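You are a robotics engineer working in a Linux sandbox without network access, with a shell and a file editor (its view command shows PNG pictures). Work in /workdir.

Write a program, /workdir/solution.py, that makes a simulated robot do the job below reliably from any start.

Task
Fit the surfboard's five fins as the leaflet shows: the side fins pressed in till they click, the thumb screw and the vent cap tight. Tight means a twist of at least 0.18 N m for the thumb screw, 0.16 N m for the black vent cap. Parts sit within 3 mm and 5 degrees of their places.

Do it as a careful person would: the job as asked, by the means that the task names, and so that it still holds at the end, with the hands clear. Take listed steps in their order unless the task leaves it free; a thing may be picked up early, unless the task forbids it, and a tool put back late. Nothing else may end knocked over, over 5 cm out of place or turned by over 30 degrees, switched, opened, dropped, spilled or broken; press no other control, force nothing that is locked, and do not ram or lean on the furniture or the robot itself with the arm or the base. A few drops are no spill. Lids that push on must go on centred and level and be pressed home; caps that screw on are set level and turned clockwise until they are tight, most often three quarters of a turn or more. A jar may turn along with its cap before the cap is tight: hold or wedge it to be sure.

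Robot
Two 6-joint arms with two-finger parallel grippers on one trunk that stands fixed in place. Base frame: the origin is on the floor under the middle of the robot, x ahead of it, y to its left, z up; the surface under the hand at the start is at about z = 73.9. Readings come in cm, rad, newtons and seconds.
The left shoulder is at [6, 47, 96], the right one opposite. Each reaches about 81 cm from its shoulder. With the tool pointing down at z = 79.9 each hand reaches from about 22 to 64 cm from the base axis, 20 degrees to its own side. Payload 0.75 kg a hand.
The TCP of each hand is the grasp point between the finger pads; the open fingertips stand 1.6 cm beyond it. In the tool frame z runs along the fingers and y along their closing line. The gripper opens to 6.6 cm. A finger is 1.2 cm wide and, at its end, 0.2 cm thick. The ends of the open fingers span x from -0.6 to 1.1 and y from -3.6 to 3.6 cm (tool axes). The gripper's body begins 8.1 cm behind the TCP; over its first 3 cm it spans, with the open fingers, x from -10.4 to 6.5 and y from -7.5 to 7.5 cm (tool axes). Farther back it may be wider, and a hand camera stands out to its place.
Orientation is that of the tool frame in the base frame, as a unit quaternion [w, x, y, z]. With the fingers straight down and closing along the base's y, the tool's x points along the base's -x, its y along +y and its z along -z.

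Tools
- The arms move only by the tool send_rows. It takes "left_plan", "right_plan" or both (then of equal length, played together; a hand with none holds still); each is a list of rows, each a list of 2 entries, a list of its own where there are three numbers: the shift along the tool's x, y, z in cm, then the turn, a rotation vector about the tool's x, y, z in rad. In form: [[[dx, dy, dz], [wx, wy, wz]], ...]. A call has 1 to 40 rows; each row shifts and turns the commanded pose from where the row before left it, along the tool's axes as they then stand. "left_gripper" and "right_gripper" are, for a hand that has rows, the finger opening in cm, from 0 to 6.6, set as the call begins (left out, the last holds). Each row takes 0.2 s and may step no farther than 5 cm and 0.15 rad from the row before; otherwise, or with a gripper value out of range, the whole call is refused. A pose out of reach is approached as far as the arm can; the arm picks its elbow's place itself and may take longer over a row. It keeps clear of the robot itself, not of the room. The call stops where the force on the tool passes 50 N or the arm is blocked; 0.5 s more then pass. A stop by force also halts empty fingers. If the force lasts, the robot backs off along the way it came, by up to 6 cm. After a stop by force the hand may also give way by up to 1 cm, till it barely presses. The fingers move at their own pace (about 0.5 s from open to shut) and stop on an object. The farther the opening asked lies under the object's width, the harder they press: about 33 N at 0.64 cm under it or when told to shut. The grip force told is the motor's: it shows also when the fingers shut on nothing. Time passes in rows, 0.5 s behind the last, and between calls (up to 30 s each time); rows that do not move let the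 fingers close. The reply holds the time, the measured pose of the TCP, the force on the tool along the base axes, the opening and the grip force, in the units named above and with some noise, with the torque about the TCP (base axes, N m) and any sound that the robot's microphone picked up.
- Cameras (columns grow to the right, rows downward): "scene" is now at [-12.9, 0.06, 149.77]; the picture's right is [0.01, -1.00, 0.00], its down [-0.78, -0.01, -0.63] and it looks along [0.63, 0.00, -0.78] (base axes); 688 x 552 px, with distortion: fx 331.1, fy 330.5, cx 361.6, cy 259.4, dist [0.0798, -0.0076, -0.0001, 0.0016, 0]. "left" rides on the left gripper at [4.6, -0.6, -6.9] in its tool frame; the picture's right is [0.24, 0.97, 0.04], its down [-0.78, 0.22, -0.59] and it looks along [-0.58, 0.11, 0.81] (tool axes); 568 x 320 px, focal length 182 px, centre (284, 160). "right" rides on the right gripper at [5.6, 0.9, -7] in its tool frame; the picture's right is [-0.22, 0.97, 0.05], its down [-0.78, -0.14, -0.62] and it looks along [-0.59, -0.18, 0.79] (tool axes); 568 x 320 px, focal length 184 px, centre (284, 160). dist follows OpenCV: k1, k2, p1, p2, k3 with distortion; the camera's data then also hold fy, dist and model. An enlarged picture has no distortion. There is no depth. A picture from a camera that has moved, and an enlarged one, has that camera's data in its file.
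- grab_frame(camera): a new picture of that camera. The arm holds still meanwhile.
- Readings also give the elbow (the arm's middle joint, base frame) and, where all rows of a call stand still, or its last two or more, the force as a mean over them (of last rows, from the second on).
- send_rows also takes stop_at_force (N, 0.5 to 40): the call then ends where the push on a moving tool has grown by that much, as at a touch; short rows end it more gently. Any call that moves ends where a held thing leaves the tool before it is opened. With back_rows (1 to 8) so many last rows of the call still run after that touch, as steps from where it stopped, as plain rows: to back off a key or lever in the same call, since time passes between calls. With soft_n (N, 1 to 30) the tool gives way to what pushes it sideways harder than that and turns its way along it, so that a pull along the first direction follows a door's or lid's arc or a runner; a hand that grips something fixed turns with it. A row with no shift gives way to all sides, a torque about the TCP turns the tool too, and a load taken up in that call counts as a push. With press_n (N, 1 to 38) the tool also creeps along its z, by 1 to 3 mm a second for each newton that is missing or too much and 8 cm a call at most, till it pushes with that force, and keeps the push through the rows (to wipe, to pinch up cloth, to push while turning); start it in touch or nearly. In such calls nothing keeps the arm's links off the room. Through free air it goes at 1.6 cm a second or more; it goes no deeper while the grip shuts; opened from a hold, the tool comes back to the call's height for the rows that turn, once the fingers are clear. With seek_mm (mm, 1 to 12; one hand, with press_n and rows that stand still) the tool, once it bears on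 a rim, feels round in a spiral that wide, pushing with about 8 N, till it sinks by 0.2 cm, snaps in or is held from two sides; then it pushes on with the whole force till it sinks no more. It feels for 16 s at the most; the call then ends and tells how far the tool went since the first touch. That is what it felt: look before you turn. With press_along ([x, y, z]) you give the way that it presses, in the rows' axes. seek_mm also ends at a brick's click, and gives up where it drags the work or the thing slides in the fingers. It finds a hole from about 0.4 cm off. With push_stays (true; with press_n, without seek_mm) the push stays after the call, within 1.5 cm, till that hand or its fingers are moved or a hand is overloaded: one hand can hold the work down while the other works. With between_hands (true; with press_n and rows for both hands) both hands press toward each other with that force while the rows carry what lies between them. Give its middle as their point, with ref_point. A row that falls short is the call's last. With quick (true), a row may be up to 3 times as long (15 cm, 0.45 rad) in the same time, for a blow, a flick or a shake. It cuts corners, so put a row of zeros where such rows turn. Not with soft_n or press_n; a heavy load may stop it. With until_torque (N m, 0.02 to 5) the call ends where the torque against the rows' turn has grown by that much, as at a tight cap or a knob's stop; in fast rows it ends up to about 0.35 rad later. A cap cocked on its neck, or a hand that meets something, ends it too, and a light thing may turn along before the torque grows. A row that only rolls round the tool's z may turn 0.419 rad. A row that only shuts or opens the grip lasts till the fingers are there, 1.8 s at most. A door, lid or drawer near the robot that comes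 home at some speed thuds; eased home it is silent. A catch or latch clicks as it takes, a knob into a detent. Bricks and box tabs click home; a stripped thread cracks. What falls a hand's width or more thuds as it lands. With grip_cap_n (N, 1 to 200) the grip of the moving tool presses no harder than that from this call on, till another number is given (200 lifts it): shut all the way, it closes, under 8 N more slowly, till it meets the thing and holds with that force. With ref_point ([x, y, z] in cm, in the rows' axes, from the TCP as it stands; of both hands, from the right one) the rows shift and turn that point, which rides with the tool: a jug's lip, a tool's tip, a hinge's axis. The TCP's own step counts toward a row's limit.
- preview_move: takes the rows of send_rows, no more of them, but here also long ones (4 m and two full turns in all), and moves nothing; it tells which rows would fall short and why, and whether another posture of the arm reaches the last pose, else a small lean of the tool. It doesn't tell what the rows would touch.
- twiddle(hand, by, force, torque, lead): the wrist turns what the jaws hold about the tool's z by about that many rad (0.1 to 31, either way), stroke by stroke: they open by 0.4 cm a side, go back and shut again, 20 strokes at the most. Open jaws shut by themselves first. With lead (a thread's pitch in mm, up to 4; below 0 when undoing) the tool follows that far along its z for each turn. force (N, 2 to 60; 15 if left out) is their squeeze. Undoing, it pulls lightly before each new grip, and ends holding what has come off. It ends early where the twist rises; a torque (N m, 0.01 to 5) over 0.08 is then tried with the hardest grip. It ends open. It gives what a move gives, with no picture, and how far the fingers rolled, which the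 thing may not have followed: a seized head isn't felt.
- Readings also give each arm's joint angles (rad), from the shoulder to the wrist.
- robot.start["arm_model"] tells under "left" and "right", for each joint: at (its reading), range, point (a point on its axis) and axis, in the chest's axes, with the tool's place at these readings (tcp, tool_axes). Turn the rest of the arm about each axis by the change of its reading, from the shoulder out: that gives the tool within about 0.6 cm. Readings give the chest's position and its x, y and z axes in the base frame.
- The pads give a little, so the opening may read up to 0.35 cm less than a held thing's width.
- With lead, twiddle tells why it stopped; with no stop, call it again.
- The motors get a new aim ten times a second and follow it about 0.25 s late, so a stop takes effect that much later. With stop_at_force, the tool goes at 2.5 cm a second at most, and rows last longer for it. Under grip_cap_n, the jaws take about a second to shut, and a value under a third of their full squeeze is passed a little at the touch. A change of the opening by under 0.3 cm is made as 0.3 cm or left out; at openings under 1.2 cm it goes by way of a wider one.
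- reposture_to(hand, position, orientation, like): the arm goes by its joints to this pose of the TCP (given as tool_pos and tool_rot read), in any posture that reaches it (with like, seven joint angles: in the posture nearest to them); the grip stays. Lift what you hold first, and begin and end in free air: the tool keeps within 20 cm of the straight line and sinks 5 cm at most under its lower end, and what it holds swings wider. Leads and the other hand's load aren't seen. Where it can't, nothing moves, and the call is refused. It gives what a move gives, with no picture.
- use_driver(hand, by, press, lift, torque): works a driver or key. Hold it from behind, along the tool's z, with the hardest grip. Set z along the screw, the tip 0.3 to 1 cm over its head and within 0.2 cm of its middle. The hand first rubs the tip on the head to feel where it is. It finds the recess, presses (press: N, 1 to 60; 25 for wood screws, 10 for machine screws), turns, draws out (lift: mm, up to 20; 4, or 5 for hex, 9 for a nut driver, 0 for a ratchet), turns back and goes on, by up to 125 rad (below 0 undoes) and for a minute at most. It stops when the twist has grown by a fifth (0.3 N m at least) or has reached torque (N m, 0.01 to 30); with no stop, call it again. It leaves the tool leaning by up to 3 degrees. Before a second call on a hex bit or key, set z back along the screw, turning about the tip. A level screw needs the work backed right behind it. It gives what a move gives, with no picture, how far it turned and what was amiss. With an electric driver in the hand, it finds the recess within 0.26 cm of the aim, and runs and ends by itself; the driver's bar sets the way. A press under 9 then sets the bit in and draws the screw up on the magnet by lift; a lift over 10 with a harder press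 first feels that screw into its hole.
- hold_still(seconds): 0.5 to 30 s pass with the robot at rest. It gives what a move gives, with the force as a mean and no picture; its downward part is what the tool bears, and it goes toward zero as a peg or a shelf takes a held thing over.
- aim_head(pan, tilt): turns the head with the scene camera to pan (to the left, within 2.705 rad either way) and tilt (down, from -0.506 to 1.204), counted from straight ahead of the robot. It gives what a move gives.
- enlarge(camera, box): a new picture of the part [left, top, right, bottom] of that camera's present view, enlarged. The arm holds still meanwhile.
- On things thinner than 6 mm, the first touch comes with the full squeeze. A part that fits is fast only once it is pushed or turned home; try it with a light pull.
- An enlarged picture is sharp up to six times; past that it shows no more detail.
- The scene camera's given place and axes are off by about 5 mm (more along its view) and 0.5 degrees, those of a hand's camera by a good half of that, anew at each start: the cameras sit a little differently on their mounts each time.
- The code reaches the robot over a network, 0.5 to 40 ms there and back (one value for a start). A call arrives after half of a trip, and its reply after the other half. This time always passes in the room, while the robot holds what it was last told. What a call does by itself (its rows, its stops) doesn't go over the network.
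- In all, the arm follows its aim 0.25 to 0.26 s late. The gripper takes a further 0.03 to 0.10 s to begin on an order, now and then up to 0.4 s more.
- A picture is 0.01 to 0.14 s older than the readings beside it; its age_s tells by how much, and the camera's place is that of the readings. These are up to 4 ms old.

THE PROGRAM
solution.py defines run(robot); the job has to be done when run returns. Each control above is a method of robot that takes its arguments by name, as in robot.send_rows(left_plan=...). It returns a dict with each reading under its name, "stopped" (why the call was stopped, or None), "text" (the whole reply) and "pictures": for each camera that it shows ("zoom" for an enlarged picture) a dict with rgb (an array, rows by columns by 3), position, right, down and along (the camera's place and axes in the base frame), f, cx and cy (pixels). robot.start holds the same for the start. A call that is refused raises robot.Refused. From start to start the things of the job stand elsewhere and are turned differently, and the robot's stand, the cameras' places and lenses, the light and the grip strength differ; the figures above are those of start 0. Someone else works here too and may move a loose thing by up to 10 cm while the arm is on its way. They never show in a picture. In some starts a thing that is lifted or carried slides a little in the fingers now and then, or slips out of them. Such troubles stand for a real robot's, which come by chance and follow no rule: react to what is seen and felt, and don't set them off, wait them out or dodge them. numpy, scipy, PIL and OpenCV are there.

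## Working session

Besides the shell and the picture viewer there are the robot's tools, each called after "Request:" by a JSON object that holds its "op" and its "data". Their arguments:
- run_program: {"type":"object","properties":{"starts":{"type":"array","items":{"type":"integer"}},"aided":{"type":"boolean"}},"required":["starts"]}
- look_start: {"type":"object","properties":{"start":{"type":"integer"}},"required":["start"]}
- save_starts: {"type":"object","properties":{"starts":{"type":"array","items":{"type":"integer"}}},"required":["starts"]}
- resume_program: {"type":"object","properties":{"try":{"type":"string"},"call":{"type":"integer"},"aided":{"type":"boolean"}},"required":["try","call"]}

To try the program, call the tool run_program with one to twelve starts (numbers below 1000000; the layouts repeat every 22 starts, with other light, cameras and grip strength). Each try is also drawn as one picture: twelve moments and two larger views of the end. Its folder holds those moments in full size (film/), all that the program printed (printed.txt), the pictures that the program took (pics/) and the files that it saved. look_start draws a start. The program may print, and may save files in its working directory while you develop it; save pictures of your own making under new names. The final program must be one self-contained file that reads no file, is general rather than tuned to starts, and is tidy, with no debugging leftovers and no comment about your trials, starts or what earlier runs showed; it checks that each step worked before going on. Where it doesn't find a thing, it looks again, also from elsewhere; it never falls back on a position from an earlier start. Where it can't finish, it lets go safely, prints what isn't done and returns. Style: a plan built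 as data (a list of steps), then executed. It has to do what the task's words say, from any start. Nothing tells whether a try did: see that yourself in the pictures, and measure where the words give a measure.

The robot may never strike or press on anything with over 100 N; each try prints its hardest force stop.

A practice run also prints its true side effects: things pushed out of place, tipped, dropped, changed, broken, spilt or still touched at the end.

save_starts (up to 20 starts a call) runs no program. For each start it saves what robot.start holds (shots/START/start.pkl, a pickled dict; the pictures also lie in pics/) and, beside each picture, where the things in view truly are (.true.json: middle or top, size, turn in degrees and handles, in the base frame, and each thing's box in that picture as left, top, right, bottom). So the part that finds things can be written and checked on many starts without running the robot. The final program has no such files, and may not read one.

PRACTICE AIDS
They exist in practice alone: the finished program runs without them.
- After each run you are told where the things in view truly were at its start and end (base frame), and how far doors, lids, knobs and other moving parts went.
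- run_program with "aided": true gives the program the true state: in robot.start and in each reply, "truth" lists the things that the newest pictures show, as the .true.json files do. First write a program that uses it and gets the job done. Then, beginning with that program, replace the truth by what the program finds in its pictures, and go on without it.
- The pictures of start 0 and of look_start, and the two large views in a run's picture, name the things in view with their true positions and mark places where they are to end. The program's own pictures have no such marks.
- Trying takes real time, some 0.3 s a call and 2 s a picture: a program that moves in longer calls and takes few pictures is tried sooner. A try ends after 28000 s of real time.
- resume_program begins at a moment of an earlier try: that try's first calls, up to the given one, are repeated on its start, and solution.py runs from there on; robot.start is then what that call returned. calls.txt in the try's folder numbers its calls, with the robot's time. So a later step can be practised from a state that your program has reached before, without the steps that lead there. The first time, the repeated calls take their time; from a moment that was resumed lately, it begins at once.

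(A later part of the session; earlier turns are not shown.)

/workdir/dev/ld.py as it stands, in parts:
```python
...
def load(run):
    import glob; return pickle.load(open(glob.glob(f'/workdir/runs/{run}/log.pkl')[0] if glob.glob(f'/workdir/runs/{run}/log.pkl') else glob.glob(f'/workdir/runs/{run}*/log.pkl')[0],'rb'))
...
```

```bash
cd /workdir && cat dev/mock.py; cat dev/b8.py; cat dev/t6.py dev/t8.py
```

```text
"""Kinematic mock: smoke test and clearance check.  mock.py layouts... (100+ = random)"""
from ld import *
from scipy.spatial import KDTree
import lib, sys, traceback, glob
LY=pickle.load(open('layouts.pkl','rb')); START=load('017_start4')['start']
def boxdist(P,pose,half):
    d=abs(carry(inv(pose),P))-half; return (norm(np.maximum(d,0),axis=1)+np.minimum(d.max(1),0)).min()
def solid(shape):
    p=shape.points
    if isinstance(shape,Fin): c=shape.spot(.15,.4); return np.concatenate([p[::3],*(c+k*(p[p[:,2]>.5][::6]-c) for k in (.33,.66))])
    return p[::3]
import functools
@functools.cache
def pieces(o):
    sh=np.linspace(0,1,4)
    return np.array([(x0+(x1-x0)*u,y0+(y1-y0)*v,z) for loft in gripper_lofts(o) for x0,x1,y0,y1,z in np.linspace(*loft,4) for u in sh for v in sh])
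class World:
    class Refused(Exception): pass
    def __init__(w,s):
        rng=np.random.default_rng(s); B,size,bench,T=LY[s%22]; w.board,w.size,w.bench=B,size,B[2,3]-9.2*size; w.start=START
        t=T['fin holder'][0]; w.holder=upright(np.r_[t['centre'][:2],w.bench+2.6*size],rad(t['yaw']))
        t=T['screw holder'][0]; w.block=upright(np.r_[t['centre'][:2],w.bench+2.4*size],rad(t['yaw']+90))
        if s>=100:
            size=w.size=rng.uniform(.92,1.08); w.board=upright((rng.uniform(46.5,55),rng.uniform(13,26),w.bench+9.2*size),rad(rng.uniform(-96,-83)))
            rect=lambda a,b: np.concatenate([np.linspace(p,q,20) for p,q in itertools.pairwise([(a,b,0),(-a,b,0),(-a,-b,0),(a,-b,0),(a,b,0)])])*size
            while True:
                w.holder=w.board@upright((rng.uniform(17,30),rng.uniform(-10,2),-6.6*size),rad(np.clip(rng.normal()*14,-30,30)))
                w.block=w.board@upright((rng.uniform(35,47),rng.uniform(-19,4),-6.8*size),rad(90+rng.uniform(-35,35)))
                g=boxdist(carry(w.block,rect(6,2.5)),w.holder,size*np.array([7.5,15,3]))
                F=np.concatenate([carry(w.holder@frame(place=size*y*Y),Fin(n,size,True).points) for n,y in FinWork.ROW]); F=carry(inv(w.board),F[F[:,2]>w.bench+6*size])/size
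                if 2<g<(3.5 if s>=1000 else 99) and not ((F[:,0]<14)&(abs(F[:,1])<14)).any() and w.block[1,3]>-31 and w.holder[1,3]>-11 and w.block[0,3]>31: break
        w.worst={}; w.cache={}; w.n=0; w.parts=[]; w.rig=None; w.notes=[]; w.width={'left':6.6,'right':6.6}; w.twist=0
    def begin(w):
        r=w.rig=Rig(w); w.cmd={k:a.read_pose() for k,a in r.arms.items()}
        w.fins=FinWork(r); w.knobs=KnobWork(r,w.fins); return r
    def reply(w,text='',stopped=None):
        d=dict(text=text,stopped=stopped)
        for k,a in w.rig.arms.items():
            q=a.inverse(w.cmd[k]); P=a.forward(q); x,y,z,ww=Rotation.from_matrix(P[:3,:3]).as_quat()
            d.update({k+'_tool_pos':P[:3,3],k+'_tool_rot':[ww,x,y,z],k+'_joint angles':np.insert(q,2,0),k+'_width':w.width[k],k+'_contact_force':[0,0,0],k+'_ft_torque':[0,0,w.twist],k+'_finger_force':30})
        return d
    def hold_still(w,seconds): return w.reply()
    def aim_head(w,pan,tilt): return w.reply()
    def send_rows(w,**kw):
        w.n+=1; st=[f for f in traceback.extract_stack() if f.filename.endswith('lib.py') and f.name not in('act','call','drive','follow','move','travel','bear','sink','roll_to')]
        w.where='%s:%d'%(st[-1].name,st[-1].lineno)+('<'+st[-2].name if len(st)>1 else '')
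        for k,a in w.rig.arms.items():
            if k+'_gripper' in kw: w.width[k]=kw[k+'_gripper'] or w.thick
            rows=kw.get(k+'_plan',[]); assert len(rows)<=40
            for i,(d,t) in enumerate(rows):
                assert norm(d)<=5 and norm(t)<=.15
                w.cmd[k]=w.cmd[k]@frame(turn(t),d)
                if norm(d)+20*norm(t)>1.5 or (i==len(rows)-1 and len(rows)>3): w.check(k)
        if 'until_torque' in kw: w.twist=.4; return w.reply(stopped='torque')
        return w.reply('snap' if 'press_on_top' in w.where and 'bear' in [f.name for f in traceback.extract_stack()] else '')
    def body(w,k):
        a=w.rig.arms[k]; return carry(w.cmd[k],pieces(w.width[k]))
    def check(w,k):
        a=w.rig.arms[k]; s=w.size; G={'hand':(w.body(k),0)}; _,pts,_=a.chain(a.inverse(w.cmd[k])); G['arm']=np.linspace(pts[2],pts[3],8),4.
        held=[p for p in w.parts if p.arm is a]
        for p in held: G[p.shape.name]=carry(w.cmd[k]@p.seat,solid(p.shape)),0
        H=w.fins.holder if w.fins.holder is not None else w.holder; Bk=w.knobs.block.pose if w.knobs.block else w.block
        key=5-len(w.fins.fitted)-any(isinstance(p.shape,Fin) and p is w.rig.carried for p in w.parts)
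        if key not in w.cache: w.cache[key]=np.concatenate([carry(seat,solid(sh)) for sh,seat in w.fins.waiting()[:key]]+[[[0,0,-99]]])
        clouds={'waiting':carry(H,w.cache[key]),'other':w.body('left' if k=='right' else 'right')}
        for b,sh in w.fins.fitted.items(): clouds[b]=carry(w.rig.seat(b),solid(sh))
        for g,(P,r) in G.items():
            ds={n:clearance(w.cmd[k],w.width[k],c) if g=='hand' else KDTree(c).query(P)[0].min() for n,c in clouds.items()}
            if g=='screw holder': ds['tilt']=2-10*tilt_of(w.cmd[k]@held[0].seat)
            ds['bench']=P[:,2].min()-w.bench; ds['holder']=boxdist(P,shifted(H,-1.3*s*Z),s*np.array([7.5,15,1.3]))
            if not any(isinstance(p.shape,Block) for p in held): ds['block']=boxdist(P,shifted(Bk,-1.2*s*Z),s*np.array([6,2.5,1.2]))
            o=P[w.rig.over_board(P,.5)] if w.rig.board is not None else []
            if len(o): ds['board']=(abs(o[:,2]-w.board[2,3]+1.3)-1.3).min()
            for n,d in ds.items():
                key=(k[0],g,n,w.where,(list(w.fins.fitted) or [''])[-1] if 'press_on' in w.where else '','c' if w.rig.carried else '')
                if d-r<min(1.,w.worst.get(key,9)): w.worst[key]=d-r
W=None
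def find_board(r):
    r.board,r.size,r.head=W.board,W.size,Picture('scene',START['pictures']['scene']).pose
    for a in r.arms.values(): a.play=a.PLAY=a.PLAY*1e-3; r.park(a)
def measure(r,bodies,*a): return bodies[0].pose
def ffind(s):
    if s.holder is None: s.holder=W.holder
def kfind(s):
    if s.block is None: s.block=Part(s.rig,Block(W.size),W.block)
Rig.find_board=find_board; Rig.measure=measure; Rig.sight_board=lambda r,a: True; Rig.adjust=lambda r: None
FinWork.find_holder=ffind; KnobWork.find_holder=kfind
_i=Part.__init__; _t=Part.clasp; _s=Part.sink
def pinit(s,*a): _i(s,*a); W.parts.append(s)
def take(s,arm): W.thick=s.shape.thick; _t(s,arm); W.thick=0
def sink(s,mouth,enough,aside=(0,0)):
    d=min(enough+.05,{Fin:s.shape.depth-.12,Knob:.9,Block:0}[type(s.shape)]); s.arm.move(s.hand_for(shifted(mouth,-d*Z)),.3); return True
Part.__init__=pinit; Part.clasp=take; Part.sink=sink; Arm.STIFFNESS=Arm.STIFFNESS*1e3
OK={('hand','waiting','grasp'),('hand','waiting','clasp'),('hand','waiting','slide_holder'),('hand','waiting','grip'),('hand','waiting','draw_near'),('orange','waiting','slide_holder'),('hand','block','move_holder'),('hand','block','grip'),('hand','block','pick')}
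def expected(k,d):
    f=k[3].split(':')[0]
    if (k[1],k[2],f) in OK or (f=='press_on_top' and k[2]==k[4]) or (k[2]=='waiting' and f in('pick','grip') and k[0]=='r' and not k[5]): return True
    if k[1] not in('hand','arm') and k[2] in('holder','board','block','bench','centre') and f in('pick','insert','feel_in','set_in','slide_holder','move_holder','grip','stroke') and k[1:3]!=('screw holder','centre'): return True
    return k[1]=='hand' and k[2] in('board','centre','bench') and d>0 and f in('tighten','stroke','grip','insert','move_holder','feel_in')
_pm=KnobWork.move_holder
def mh(s,grip,goal):
    e=Rotation.from_matrix(grip[:3,:3].T@hand_pose(0*X,180)[:3,:3]).as_rotvec(True); W.notes.append('x%.0f l%.0f s%.0f>%s'%(grip[0,3],e[1],e[0],carry(inv(s.rig.board),goal[:3,3])[:2].round(0).astype(int))); _pm(s,grip,goal)
KnobWork.move_holder=mh
if __name__=='__main__':
  import os
  for s in map(int,sys.argv[1:]):
    W=World(s); W.thick=0; r=W.begin(); end='ok'
    for title,action,args in make_plan(r,W.fins,W.knobs):
        if os.getenv('H') and not('board' in title or 'holder' in title):
            W.fins.fitted={'centre':Fin('red',W.size,True)}; continue
        try: action(*args)
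        except Trouble as e: end='TROUBLE %s: %s'%(title,e); break
    print(s,end,W.n,*W.notes,'; '.join('%s %.1f'%(' '.join(k),d) for k,d in W.worst.items() if not expected(k,d)),flush=True)
def hold(r,k,q,force=2,shape='screw'):
    arm,shape=r.left,Knob(shape,r.size)
    place=np.r_[r.seat(shape.name)[:2,3],k.height]
    if norm(arm.pose()[:3,3]-place)>3: arm.travel(k.hand_at(place+1.5*Z,k.best_yaw(place,1)),r.board[2,3]+19,shape.thick+1.3)
    k.looking=getattr(k,'looking',arm.joints()[5])
    arm.grip(shape.thick+1.5); arm.roll_to(k.looking,0*X)
    place=k.see_set(shape,arm); dbg('truth',tr('thumb'),'h %.3f'%(k.height-r.board[2,3]))
    if q is None: return
    arm.move(k.hand_at(place,np.degrees(yaw_of(arm.pose()))),.3,within=.1)
    arm.roll_to(min(q,arm.high[5]-.08),0*X)
    arm.move(k.hand_at(place,np.degrees(yaw_of(arm.pose()))),.3,within=.07)
    arm.grip(0); q=arm.joints(); arm.drive(np.linspace(arm.command,q+arm.jacobian(q).T@np.r_[-Z,0,0,0]*force/100/arm.STIFFNESS,4)[1:])
def free(r,k,n):
    for _ in range(n): hold(r,k,9); q=r.left.joints()[5]; r.left.roll_to(r.left.low[5]+.05,k.HOLD,.1,until_torque=.09); dbg('free',np.degrees(q-r.left.joints()[5]))
def probe(r,k,step,n,stop=9):
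    arm=r.left; q=arm.joints()[5]; s=[]
    for c in range(n):
        arm.roll_to(arm.command[5]-step,k.HOLD); a=arm.reading('ft_torque')[2]
        r.link.act('hold_still',seconds=2); r.link.act('hold_still',seconds=2); b=arm.reading('ft_torque')[2]; s.append('%d/%d'%(round(100*a),round(100*b)))
        if b>stop: break
    dbg('probe',np.degrees(q-arm.joints()[5]),*s,arm.reading('contact_force'))
def run(robot):
    tag,r,w,k,first=resume(robot)
    if tag.endswith(':50'):
        k.fetch_holder(); k.insert('screw'); free(r,k,5); hold(r,k,9); r.left.roll_to(r.left.command[5]-5,k.HOLD,.1); hold(r,k,1); ck('nofin',r,w,k,0)
        probe(r,k,.05,45,.33); hold(r,k,0); probe(r,k,-.01,8); probe(r,k,-.05,25); probe(r,k,.05,30,.33); hold(r,k,None)
    if tag.endswith(':167'):
        k.insert('screw')
        free(r,k,5); hold(r,k,9); r.left.roll_to(r.left.command[5]-5,k.HOLD,.1); hold(r,k,1); ck('fin',r,w,k,0)
        probe(r,k,.05,28); probe(r,k,.025,50); hold(r,k,0); probe(r,k,-.025,60); hold(r,k,None)
from ld import *
import sys,re
for run in sys.argv[1:]:
    L=load(run); print('==',run); last=None; roll=[0,0]; held=False; q=0
    for n,(name,kw,rep) in enumerate(L['log'],1):
        if name in('send_rows','hold_still'):
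            q2=rep['left_joint angles'][6]
            if 'left_gripper' in kw: held=kw['left_gripper']==0
            elif held: roll[q2>q]+=q2-q
            q=q2
        if name=='enlarge':
            for t in rep.get('truth') or []:
                if 'thumb' in t['name']:
                    v=(t['centre'],t.get('yaw'),t.get('tilt'),t['foot_top_z'])
                    if v!=last and (last is None or abs(roll[0])>.3): print(n,v,'rolled',np.degrees(roll).round(0)); roll=[0,0]
                    last=v
from ld import *
import sys,re,glob
for d in sorted(glob.glob('/workdir/runs/'+sys.argv[1])):
    run=d.split('/')[-1]
    t=open(d+'/out.txt').read()
    m=re.search(r'STEP #(\d+) tighten the thumb screw(.*?)STEP #(\d+)',t,re.S)
    if not m: continue
    L=load(run); a,b=int(m[1]),int(m[3])
    R=np.array([(rep['left_finger_force'],rep['left_width'],rep['left_ft_torque'][2],*rep['left_contact_force']) for name,kw,rep in L['log'][a:b] if name=='send_rows' and len(kw['left_plan'])==6 and rep['left_finger_force']>5])
    print(run,re.search(r'size ([\d.]+)',t)[1],len(R),'ff',R[:,0].mean().round(1),'w',np.percentile(R[:,1],[5,50,95]),'T last40',np.percentile(R[-40:,2],[10,50,90]),'F',R[:,3:].mean(0).round(1),R[:,3:].std(0).round(1))
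print([t for t in L['log'][b-8][2].get('truth') or L['start']['truth'] if 'thumb' in t['name']])
```

```bash
cd /workdir && ls runs | tail -30; cat runs/020_start11/out.txt | head -30; grep -h stroke runs/020_start12/out.txt | cut -c1-260;  grep -h stroke runs/020_start1/out.txt | cut -c1-260
```

```text
019_start20
019_start3
019_start4
019_start5
019_start6
019_start7
020_start0
020_start1
020_start11
020_start12
020_start14
020_start18
020_start19
020_start2
020_start21
020_start5
020_start7
020_start9
021_start5
022_start5
023_start5
024_start5
025_start5
026_start5
027_start5
028_start5
029_start5
030_start5
031_start5
032_start12
STEP #0 find the board
STEP #6 calibrate the left arm
STEP #30 calibrate the right arm
size 97.63 board [53.61 17.46 82.02][-91.1 0. 0. ] bench 73.04 head [ 1.12 -0.29 1.12 -1. -0.37 -0.43]
left off [ 0.5 0.17 -0. -1.94 -1.42 -0.28] flex [ 0. -0.01 0.01 -0.22 0.02 -0. ] eye [ 0.24 -0.04 -0.12][ 0.2 -0. 0. ]
right off [ 0.59 -0.38 0.64 -1.59 -2.09 0.13] flex [-0. 0. 0.03 0.06 0.45 -0. ] eye [ 0.05 0.15 -0.38][ 0.1 -0.1 -0. ]
res s0.7 l1.6 l1.4 l1.0 l1.6 l0.7 l1.3 l1.8 l2.8 l1.1 r0.9 r1.6 r1.2 r0.5 r1.0 r0.7 r0.6
STEP #52 set the red centre fin in
TROUBLE #55 the red fin is out of reach ['insert', 'pick', 'grasp']
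TROUBLE #66 the red fin is out of reach ['insert', 'pick', 'grasp']
TROUBLE #77 the red fin is out of reach ['insert', 'pick', 'grasp']
TROUBLE #88 the red fin is out of reach ['insert', 'pick', 'grasp']
GAVE UP
cpu 21.89
stroke 5.71 [ 0.29 -0.01 1.05] h 1.82
stroke 5.71 [0.3 0.01 1.08] h 1.76
stroke 5.73 [ 0.24 -0.01 1.48] h 1.71
stroke 5.71 [ 0.23 -0.02 1.49] h 1.63
stroke 5.70 [0.15 0. 1.42] h 1.56
stroke 5.55 [ 0.12 -0. 1.08] h 1.48 9 9 12 9 11 15 8 14 17 14 11 10 9 13 17 12 12 15 17 19 14 19 14 18 10 9 8 17 14 23 18 19 14 19 18 12 11 7 17 17 23 18 20 17 17
stroke 1.08 [0.1 0. 1.55] h 1.45 9 17 16 14 14 21 19 21 19 16 13 10 13 18 16 20 18 18 17 16 14 12 17 18 18 17 19 15 16 18
stroke 0.97 [ 0.78 -0.05 0.97] h 1.43 21 21 18 21 16 22 13 19 21 23 20 20 26 23 24 27 24 22 22 21 18 12 19 16 21 26 24 26 24 26 20 27 22 20 24
stroke 1.40 [ 0.44 -0.05 1.54] h 1.44 17 13 17 20 18 23 22 20 19 18 15 16 11 17 22 17 23 18 22 13 14 15 13 20 15 26 23 21 17 20 13 13 21 21 22 18 27 21 17 13 15 14
stroke 1.46 [ 0.31 -0.03 1.44] h 1.44 24 22 21 19 15 15 22 26 25 23 20 20 22 19 15 14 14 22 20 24 24 23 21 15 14 9 13 22 18 19 24 22 15 18 12 10 13 16 23 23 23 19 11 11 12
stroke 1.45 [ 0.43 -0.04 1.6 ] h 1.47 18 18 13 9 12 18 14 21 15 20 16 10 10 13 16 18 23 22 16 16 16 3 13 14 14 20 20 15 14 7 13 13 18 21 17 15 12 8
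stroke 1.05 [ 0.55 -0.03 1.43] h 1.46 24 21 19 16 14 15 11 15 23 21 25 22 24 14 18 14 14 18 18 22 21 23 20 16 13 5 15 14 20 24 23 18
stroke 1.38 [0.06 0.02 1.35] h 1.45 17 24 21 20 18 15 16 18 15 20 26 24 23 18 22 14 16 13 14 25 24 23 23 22 23 19 19 12 12 21 19 18 22 24 19 21 21 11 15 16 22 27 22 27 22
stroke 0.93 [ 0.45 -0.05 1.56] h 1.45 18 17 24 20 14 11 12 17 18 21 21 21 22 19 17 12 15 18 21 18 19 22 20 18 13 8 10
stroke 0.67 [-0.14 -0. 1.28] h 1.46 16 21 24 25 22 18 23 14 14 15 18 22 22 22 27 21 21 23 20 15 9 17
stroke 1.10 [ 0.47 -0.04 1.43] h 1.45 16 19 23 20 21 18 12 11 17 13 18 19 27 17 16 21 12 11 15 19 25 20 21 22 19 16 11 8 12 17 21 24
stroke 5.73 [0.16 0.04 1.07] h 1.14
stroke 5.70 [0.28 0.03 1.27] h 1.01
stroke 5.72 [0.19 0.02 1.08] h 0.88
stroke 1.61 [ 0.3 -0.01 1.25] h 0.74 11 12 17 13 11 22 19 23 21 25 27 30 27 30 36 25 39 35 34 28 35 29 35 36 35 34
stroke 5.72 [0.19 0.02 1.25] h 1.79
stroke 5.72 [0.2 0.02 1.25] h 1.72
stroke 5.71 [0.19 0.03 1.27] h 1.65
stroke 5.72 [0.17 0.04 1.17] h 1.59
stroke 5.73 [0.25 0.01 1.26] h 1.52
stroke 3.99 [0.14 0.04 1.38] h 1.46 10 7 11 13 12 15 14 14 15 19 20 16 18 21 21 18 19 21 14 18 15 18 15 18 20 13 14 17 19 21 18 20 23 18 21 16 19 19 23 20 23 15 16 23 26
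stroke 0.77 [ 0.11 -0.05 1.32] h 1.43 24 25 28 29 24 28 25 27 28 27 28 29 29 25 29 28 29 29 27 29 30 30 28 26 31 31 25 27 28 30 29 24 30 18 24 31 26 25 29 29 31 31 29 28 29
stroke 0.21 [ 0.33 -0.04 1.23] h 1.43 26 26 25 26 32 27 29 29 31 23 29 34
stroke 5.74 [0.13 0.07 1.12] h 1.08
stroke 5.72 [0.16 0.08 0.99] h 0.96
stroke 5.74 [0.23 0.03 1.19] h 0.83
stroke 0.53 [0.25 0.04 1.25] h 0.70 14 41 40 42 40
```

```bash
cd /workdir && grep -l twiddle runs/*/calls.txt; for r in 026 027 028 029 030 031 032; do echo "== $r"; for d in runs/${r}_*; do grep -E '^(truth|probe|free|tag|slip|z|hold)' $d/out.txt | cut -c1-330 | head -24; done; done; ls runs | grep -E '^02[1-9]|^03' | wc -l
```

```text
runs/012_start15/calls.txt
== 026
== 027
truth [([49.1, 29.3, 83.1], -126.0, 0, [81.6, 84.7])] h 1.858
free 328.68
truth [([49.1, 29.3, 83.0], -94.0, 0, [81.5, 84.6])] h 1.800
free 327.11
truth [([49.1, 29.3, 83.0], -61.0, 0, [81.4, 84.5])] h 1.722
free 327.19
truth [([49.1, 29.3, 82.9], -29.0, 0, [81.4, 84.4])] h 1.654
free 327.33
truth [([49.1, 29.3, 82.8], 4.0, 0, [81.3, 84.4])] h 1.581
free 328.31
truth [([49.1, 29.3, 82.8], 36.0, 0, [81.2, 84.3])] h 1.506
truth [([49.1, 29.3, 82.7], 111.0, 0, [81.2, 84.2])] h 1.444
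probe 108.60 4/5 0/8 2/-3 3/4 4/4 4/3 2/4 5/0 4/1 3/-4 1/6 8/1 4/-1 6/3 6/7 -2/-2 4/1 6/5 3/4 5/4 5/3 4/3 9/5 6/3 3/3 2/3 5/1 8/8 11/7 9/4 11/13 19/12 13/11 20/20 25/20 27/17 14/13 26/25 41/35 [-2.2, 0.4, 2.7]
truth [([49.1, 29.3, 82.7], 7.0, 0, [81.1, 84.2])] h 1.422
probe -3.13 -7/-5 -7/-4 -15/-12 -12/-14 -18/-14 -19/-14 -22/-12 -18/-15 [-0.4, 1.4, -0.3]
probe -72.55 -19/-13 -22/-16 -18/-10 -15/-6 -14/-10 -12/-10 -9/-4 -6/-3 -5/-4 -1/-5 -3/1 -3/-3 -5/-4 -3/2 -2/-6 -1/0 -4/-2 -1/-3 -4/-5 -7/-1 -6/-2 -5/-6 -5/-3 -3/-6 -1/-4 [0.0, -0.8, 5.2]
probe 76.47 0/-6 5/4 3/4 -2/0 4/4 6/4 1/0 8/11 6/4 3/4 6/2 6/-1 8/6 5/4 5/1 3/3 7/4 10/2 14/4 15/4 11/9 18/10 18/12 19/19 23/12 24/13 20/16 47/42 [1.4, -0.5, -0.5]
truth [([49.1, 29.3, 82.7], 7.0, 0, [81.1, 84.2])] h 1.429
== 028
== 029
truth [([49.1, 29.3, 83.1], -76.0, 0, [81.6, 84.7])] h 1.888
free 327.40
truth [([49.1, 29.3, 83.0], -43.0, 0, [81.5, 84.6])] h 1.819
free 327.52
truth [([49.1, 29.3, 83.0], -11.0, 0, [81.4, 84.5])] h 1.756
free 327.33
truth [([49.1, 29.3, 82.9], 22.0, 0, [81.4, 84.4])] h 1.683
free 327.38
truth [([49.1, 29.3, 82.8], 55.0, 0, [81.3, 84.4])] h 1.612
free 327.41
truth [([49.1, 29.3, 82.8], 88.0, 0, [81.2, 84.3])] h 1.549
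truth [([49.1, 29.3, 82.7], 162.0, 0, [81.2, 84.2])] h 1.482
probe 79.30 -1/1 5/2 3/4 7/7 6/4 3/3 4/2 4/1 3/0 2/0 2/3 2/5 3/2 2/2 2/2 6/2 1/0 2/4 2/5 4/-1 3/6 2/0 2/6 1/3 5/4 4/5 4/2 4/4 [1.6, -1.3, -1.6]
probe 70.33 0/2 4/9 7/6 9/5 10/5 9/5 8/8 15/8 13/5 17/6 15/6 23/8 26/9 23/6 23/11 27/11 22/8 20/7 21/12 22/10 22/13 18/7 24/14 27/10 25/12 22/12 29/11 23/13 27/14 24/13 28/14 27/12 28/13 27/15 30/11 27/14 30/16 28/15 34/12 34/14 29/17 29/15 32/14 29/21 31/18 29/17 35/19 35/17 32/20 27/17 [4.4, -2.0, 3.8]
truth [([49.1, 29.3, 82.7], 21.0, 0, [81.1, 84.2])] h 1.468
probe -84.55 -11/-4 -22/-4 -21/-9 -18/-6 -25/-5 -20/-2 -18/-11 -22/-3 -23/-5 -20/-13 -21/-6 -19/-6 -24/-7 -24/-10 -22/-3 -20/-7 -21/-6 -20/-6 -22/-5 -21/-6 -22/-4 -19/-5 -18/-8 -17/-4 -18/-5 -19/-7 -21/-4 -21/-8 -19/-3 -22/3 -14/-7 -16/-4 -12/-4 -18/-8 -15/-3 -18/-5 -8/-3 -11/-6 -7/-4 -3/0 -9/-4 1/-3 -4/-6 -4/-2 -6/-1 -8/-4 -6/-
truth [([49.1, 29.3, 82.7], 106.0, 0, [81.1, 84.2])] h 1.472
== 030
probe 4.75 4/4 4/1 [-0.6, 0.3, -4.0]
truth [([49.1, 29.3, 82.7], 83.0, 0, [81.1, 84.2])] h 1.459
truth [([49.1, 29.3, 82.7], 114.0, 0, [81.1, 84.2])] h 1.466
truth [([49.1, 29.3, 82.7], 144.0, 0, [81.1, 84.2])] h 1.472
truth [([49.1, 29.3, 82.7], 176.0, 0, [81.2, 84.2])] h 1.497
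== 031
probe 31.94 6/4 9/3 9/1 21/6 24/6 24/5 30/10 [-0.6, -0.7, 4.6]
truth [([49.1, 29.3, 82.7], 57.0, 0, [81.1, 84.2])] h 1.465
truth [([49.1, 29.3, 82.7], 87.0, 0, [81.1, 84.2])] h 1.466
truth [([49.1, 29.3, 82.7], 118.0, 0, [81.1, 84.2])] h 1.479
truth [([49.1, 29.3, 82.7], 148.0, 0, [81.1, 84.2])] h 1.487
== 032
truth [([46.9, 36.3, 82.2], 156.0, 0, [80.7, 83.7])] h 1.446
probe 0.22 1.25 0.03 5 mean 20.05 [ 0.2 -0.04 1.31] 19 16 17 12 14 22 18 23 31 28 21 21 16 11 14 18 18 20 26 24 27
probe w 18 18 18 18 18 18 18 18 18 18 18 18 18 18 18 18 18 18 18 18 16
truth [([46.9, 36.3, 82.2], 156.0, 0, [80.7, 83.7])] h 1.457
probe 0.22 1.25 0.03 0 mean 20.11 [0.33 0.01 1.34] 20 22 15 14 17 17 23 23 27 30 22 21 17 8 13 18 15 22 25 29 26
probe w 18 18 18 18 18 18 18 18 18 18 18 18 18 18 18 18 18 18 18 16 16
truth [([46.9, 36.3, 82.2], 155.0, 0, [80.7, 83.7])] h 1.477
probe 0.22 1.25 0.01 0 mean 19.41 [0.58 0.06 1.35] 6 17 17 14 19 15 13 18 15 7 12 12 15 13 15 17 17 22 16 20 16 23 21 22 25 29 23 30 27 31 23 22 23 19 23 20 17 15 16 16 12 10
probe w 16 16 16 18 18 16 16 16 16 16 16 18 18 18 18 18 18 18 18 18 18 18 18 18 18 18 18 18 16 16 16 16 16 16 16 16 16 16 16 16 16 16
truth [([46.9, 36.3, 82.2], 155.0, 0, [80.7, 83.7])] h 1.446
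probe 0.22 0.70 0.03 0 mean 24.89 [0.45 0.03 0.8 ] 22 31 21 22 19 20 24 24 28 33 29 29 27 23 24 22 18 25 25 28 32
probe w 20 20 20 20 20 20 20 20 20 20 20 20 20 20 20 20 20 20 20 20 20
truth [([46.9, 36.3, 82.2], 154.0, 0, [80.7, 83.7])] h 1.461
probe 0.22 1.70 0.03 0 mean 16.58 [ 0.32 -0.04 1.84] 17 22 13 14 15 12 14 20 17 24 19 21 14 15 11 9 14 17 17 26 23
probe w 11 11 11 11 13 13 13 13 13 13 11 11 11 11 11 13 13 13 13 13 11
truth [([46.9, 36.3, 82.2], 154.0, 0, [80.7, 83.7])] h 1.440
probe 0 0.90 0.03 0 mean 21.42 [-0.18 -0.02 0.93] 20 20 15 16 16 18 25 28 23 26 25 23 19 11 19 19 20 22 24 32 26
probe w 20 20 20 20 20 20 20 20 20 20 20 20 20 20 20 20 20 20 20 20 20
truth [([46.9, 36.3, 82.2], 154.0, 0, [80.7, 83.7])] h 1.456
probe 0.50 0.90 0.03 0 mean 20.95 [ 0.62 -0.02 1.04] 20 22 22 16 13 15 19 18 25 27 28 29 24 20 16 19 14 19 24 28 22
probe w 20 20 20 20 20 20 20 20 20 20 20 20 20 20 20 20 20 20 20 20 20
truth [([46.9, 36.3, 82.2], 153.0, 0, [80.7, 83.7])] h 1.455
probe 0.22 1.25 0.13 0 mean 19.84 [ 0.36 -0.04 1.65] 11 25 22 21 21 11 23 18 20 17 17 27 19 24 19 16 23 14 26 21 18
probe w 18 18 18 18 16 16 16 13 16 13 16 16 13 16 13 16 13 13 16 13 16
12
```

```bash
cd /workdir/dev && python t6.py 020_start12 020_start0 020_start1 020_start9 020_start7 | cut -c1-120 | awk '{ $2="";$3="";$4=""; print}' | cut -c1-70 | paste - - | cut -c1-150; grep -h stroke ../runs/020_start9/out.txt | sed -n 5,9p | cut -c1-200; grep -n twiddle ../runs/012_start15/calls.txt | cut -c1-200; grep -i -A1 twiddle ../runs/012_start15/out.txt | cut -c1-400
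```

```text
==   	7    103.0, 0, [74.0, 77.1]) rolled [0. 0.]
154    118.0, 0, [76.6, 79.6]) rolled [-46. 8.]	268    -57.0, 0, [81.0, 84.1]) rolled [-329. 34.]
283    -24.0, 0, [80.9, 84.0]) rolled [-327. 0.]	293    11.0, 0, [80.9, 83.9]) rolled [-328. 0.]
304    48.0, 0, [80.8, 83.8]) rolled [-327. 0.]	319    84.0, 0, [80.7, 83.8]) rolled [-327. 0.]
378    -172.0, 0, [80.7, 83.7]) rolled [-318. 0.]	420    -178.0, 0, [80.7, 83.7]) rolled [-62. 0.]
469    170.0, 0, [80.7, 83.7]) rolled [-56. 0.]	524    166.0, 0, [80.7, 83.7]) rolled [-80. 0.]
582    163.0, 0, [80.7, 83.7]) rolled [-84. 0.]	630    162.0, 0, [80.7, 83.7]) rolled [-83. 0.]
674    160.0, 0, [80.7, 83.7]) rolled [-60. 0.]	732    158.0, 0, [80.7, 83.7]) rolled [-79. 0.]
802    157.0, 0, [80.7, 83.7]) rolled [-92. 0.]	846    156.0, 0, [80.7, 83.7]) rolled [-63. 0.]
==   	6    -139.0, 0, [74.9, 77.9]) rolled [0. 0.]
140    -63.0, 1, [85.5, 88.6]) rolled [-40. 7.]	226    33.0, 0, [81.7, 84.7]) rolled [-330. 37.]
236    70.0, 0, [81.7, 84.7]) rolled [-328. 0.]	254    109.0, 0, [81.6, 84.6]) rolled [-327. 0.]
267    144.0, 0, [81.5, 84.5]) rolled [-328. 0.]	280    -180.0, 0, [81.5, 84.5]) rolled [-328. 0.]
329    -86.0, 0, [81.4, 84.4]) rolled [-328. 0.]	372    -97.0, 0, [81.4, 84.4]) rolled [-51. 0.]
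421    -105.0, 0, [81.4, 84.4]) rolled [-68. 0.]	458    -109.0, 0, [81.4, 84.4]) rolled [-46. 0.]
516    -113.0, 0, [81.4, 84.4]) rolled [-85. 0.]	545    -115.0, 0, [81.4, 84.4]) rolled [-41. 0.]
605    -119.0, 0, [81.4, 84.4]) rolled [-80. 0.]	662    -121.0, 0, [81.4, 84.4]) rolled [-75. 0.]
714    -122.0, 0, [81.4, 84.4]) rolled [-63. 0.]	==   
5    -1.0, 0, [74.4, 77.4]) rolled [0. 0.]	141    56.0, 1, [84.7, 87.7]) rolled [-38. 9.]
227    160.0, 0, [81.3, 84.3]) rolled [-328. 47.]	237    -168.0, 0, [81.2, 84.2]) rolled [-328. 0.]
254    -135.0, 0, [81.1, 84.1]) rolled [-327. 0.]	273    -104.0, 0, [81.1, 84.1]) rolled [-328. 0.]
285    -72.0, 0, [81.0, 84.0]) rolled [-328. 0.]	343    99.0, 0, [81.0, 84.0]) rolled [-229. 0.]
398    73.0, 0, [81.0, 84.0]) rolled [-44. 0.]	==   
6    115.0, 0, [74.8, 77.9]) rolled [0. 0.]	148    174.0, 1, [86.1, 89.3]) rolled [-37. 10.]
222    -82.0, 0, [82.0, 85.2]) rolled [-328. 48.]	233    -50.0, 0, [82.0, 85.1]) rolled [-328. 0.]
248    -18.0, 0, [81.9, 85.1]) rolled [-327. 0.]	265    17.0, 0, [81.8, 85.0]) rolled [-327. 0.]
281    50.0, 0, [81.8, 84.9]) rolled [-328. 0.]	339    108.0, 0, [81.7, 84.9]) rolled [-326. 0.]
399    85.0, 0, [81.7, 84.9]) rolled [-50. 0.]	==   
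5    169.0, 0, [75.2, 78.4]) rolled [0. 0.]	146    -90.0, 1, [86.6, 89.9]) rolled [-30. 10.]
236    9.0, 0, [82.7, 85.9]) rolled [-329. 39.]	253    42.0, 0, [82.6, 85.8]) rolled [-328. 0.]
269    73.0, 0, [82.6, 85.8]) rolled [-328. 0.]	285    106.0, 0, [82.5, 85.7]) rolled [-328. 0.]
294    139.0, 0, [82.4, 85.6]) rolled [-328. 0.]	313    174.0, 0, [82.3, 85.5]) rolled [-328. 0.]
326    -147.0, 0, [82.3, 85.5]) rolled [-328. 0.]	361    -86.0, 0, [82.2, 85.4]) rolled [-328. 0.]
417    -110.0, 0, [82.2, 85.4]) rolled [-75. 0.]	466    -118.0, 0, [82.2, 85.4]) rolled [-57. 0.]
518    -120.0, 0, [82.2, 85.4]) rolled [-62. 0.]	564    -121.0, 0, [82.2, 85.4]) rolled [-57. 0.]
604    -123.0, 0, [82.2, 85.4]) rolled [-36. 0.]	
stroke 5.72 [ 0.17 -0.05 1.03] h 1.63
stroke 5.69 [ 0.13 -0.03 1.15] h 1.55 12 16 19 18 15 15 18 15 13 16 20 18 17 20 24 22 22 24 19 19 21 24 16 26 23 23 23 22 20 25 21 25 21 24 25 21 21 19 22
stroke 0.87 [0.03 0.01 1.22] h 1.51 22 18 21 19 25 19 23 26 26 28 22 27 28 23 27 32 26 27 27 28 31 25 30 33 30 26 32 26 29 28 28 28 24 31 23 20 27 23 25 30 26 28 34 26 31
stroke 0.24 [ 0.3 -0.01 1.2 ] h 1.51 23 33 26 27 23 22 27 27 24 25 33 27 28
stroke 5.72 [ 0.24 -0.03 1.15] h 1.14
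204:204 336.8 s twiddle
206:206 386.6 s twiddle
254:254 499.8 s twiddle
256:256 523.3 s twiddle
#204 twiddle ['fingers rolled: 8.57', 'strokes: 8']
0.50 [ 0.4 0.7 1.17 -0.03 1.24 -2.5 ] 5.61
--
#206 twiddle ['fingers rolled: 3.316', 'strokes: 3', 'stopped: the grip shut on nothing']
0.23 [ 0.39 0.7 1.15 -0.02 1.25 -0.69] 0.00
--
#254 twiddle ['fingers rolled: 9.599', 'strokes: 9']
0.07 [ 0.14 0.62 1.33 -0.01 1.16 -2.58] 3.99
--
#256 twiddle ['fingers rolled: 3.142', 'strokes: 2', 'stopped: the grip shut on nothing']
-0.12 [ 0.14 0.62 1.32 -0.02 1.16 0.56] 2.44
```

```bash
cd /workdir/dev && cat e7.py | cut -c1-260 | grep -v "^CKS" | tail -22; python - <<'E'
from ld import *
L=load('032_start12'); cur=[]
for name,kw,rep in L['log']:
    if name=='send_rows':
        if rep['left_finger_force']>5: cur.append([*rep['left_contact_force'],rep['left_ft_torque'][2],rep['left_tool_pos'][2],rep['left_joint angles'][6],rep['left_finger_force']])
        elif cur: c=np.array(cur[2:]); print(len(c),c.mean(0).round(2),c[:,2].min(),c[:,2].max(),c[[0,-1],4]); cur=[]
E
```

```text
    arm.roll_to(min(q,arm.high[5]-.08),0*X)
    arm.move(k.hand_at(place,np.degrees(yaw_of(arm.pose()))),.3,within=.07)
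    arm.grip(0); q=arm.joints(); arm.drive(np.linspace(arm.command,q+arm.jacobian(q).T@np.r_[-Z,0,0,0]*force/100/arm.STIFFNESS,4)[1:])
def free(r,k,n):
    for _ in range(n): hold(r,k,9); q=r.left.joints()[5]; r.left.roll_to(r.left.low[5]+.05,k.HOLD,.1,until_torque=.09); dbg('free',np.degrees(q-r.left.joints()[5]))
def probe(r,k,step,n,stop=9):
    arm=r.left; q=arm.joints()[5]; s=[]
    for c in range(n):
        arm.roll_to(arm.command[5]-step,k.HOLD); a=arm.reading('ft_torque')[2]
        r.link.act('hold_still',seconds=2); r.link.act('hold_still',seconds=2); b=arm.reading('ft_torque')[2]; s.append('%d/%d'%(round(100*a),round(100*b)))
        if b>stop: break
    dbg('probe',np.degrees(q-arm.joints()[5]),*s,arm.reading('contact_force'))

def run(robot):
    tag,r,w,k,first=resume(robot); arm=r.left
    k.height=r.board[2,3]+1.52*r.size
    for x,z,step,rest in [(.22,1.25,.03,5),(.22,1.25,.03,0),(.22,1.25,.01,0),(.22,.7,.03,0),(.22,1.7,.03,0),(0,.9,.03,0),(.5,.9,.03,0),(.22,1.25,.13,0)]:
        k.HOLD=np.array([x,0,z]); hold(r,k,2,0); s=[]; p=carry(arm.pose(),k.HOLD); ws=[]
        for c in range(max(21,int(.63/step))):
            arm.roll_to(arm.command[5]-step,k.HOLD,rest=rest); s.append(round(100*arm.reading('ft_torque')[2])); ws.append(round(100*arm.reading('width'))%100)
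        dbg('probe',x,z,step,rest,'mean',float(np.mean(s[2:])),carry(inv(arm.pose()),p),*s[:42]); dbg('probe w',*ws[:42])
    hold(r,k,None)
21 [-2.17  0.18  0.46  0.2  84.51  1.71 33.03] -3.6 2.6 [84.49 84.55]
21 [-0.14 -0.1   0.93  0.2  84.54  1.7  33.13] -0.6 2.6 [84.5  84.61]
63 [ 2.16 -0.37  0.06  0.19 84.65  1.7  32.98] -2.3 2.2 [84.62 84.71]
21 [ 1.22 -0.49  0.23  0.25 83.96  1.71 32.96] -1.5 2.2 [83.93 84.03]
21 [-0.38  0.02  0.59  0.17 85.06  1.69 33.05] -0.4 2.8 [85.   85.14]
21 [-2.54  0.06  0.54  0.21 84.12  1.68 32.91] -1.0 2.3 [84.11 84.14]
21 [-0.92  0.06  0.12  0.21 84.29  1.69 33.  ] -0.9 2.3 [84.24 84.38]
21 [-1.5   0.23  0.75  0.2  84.79  0.58 32.96] -4.3 3.2 [84.53 84.91]
```

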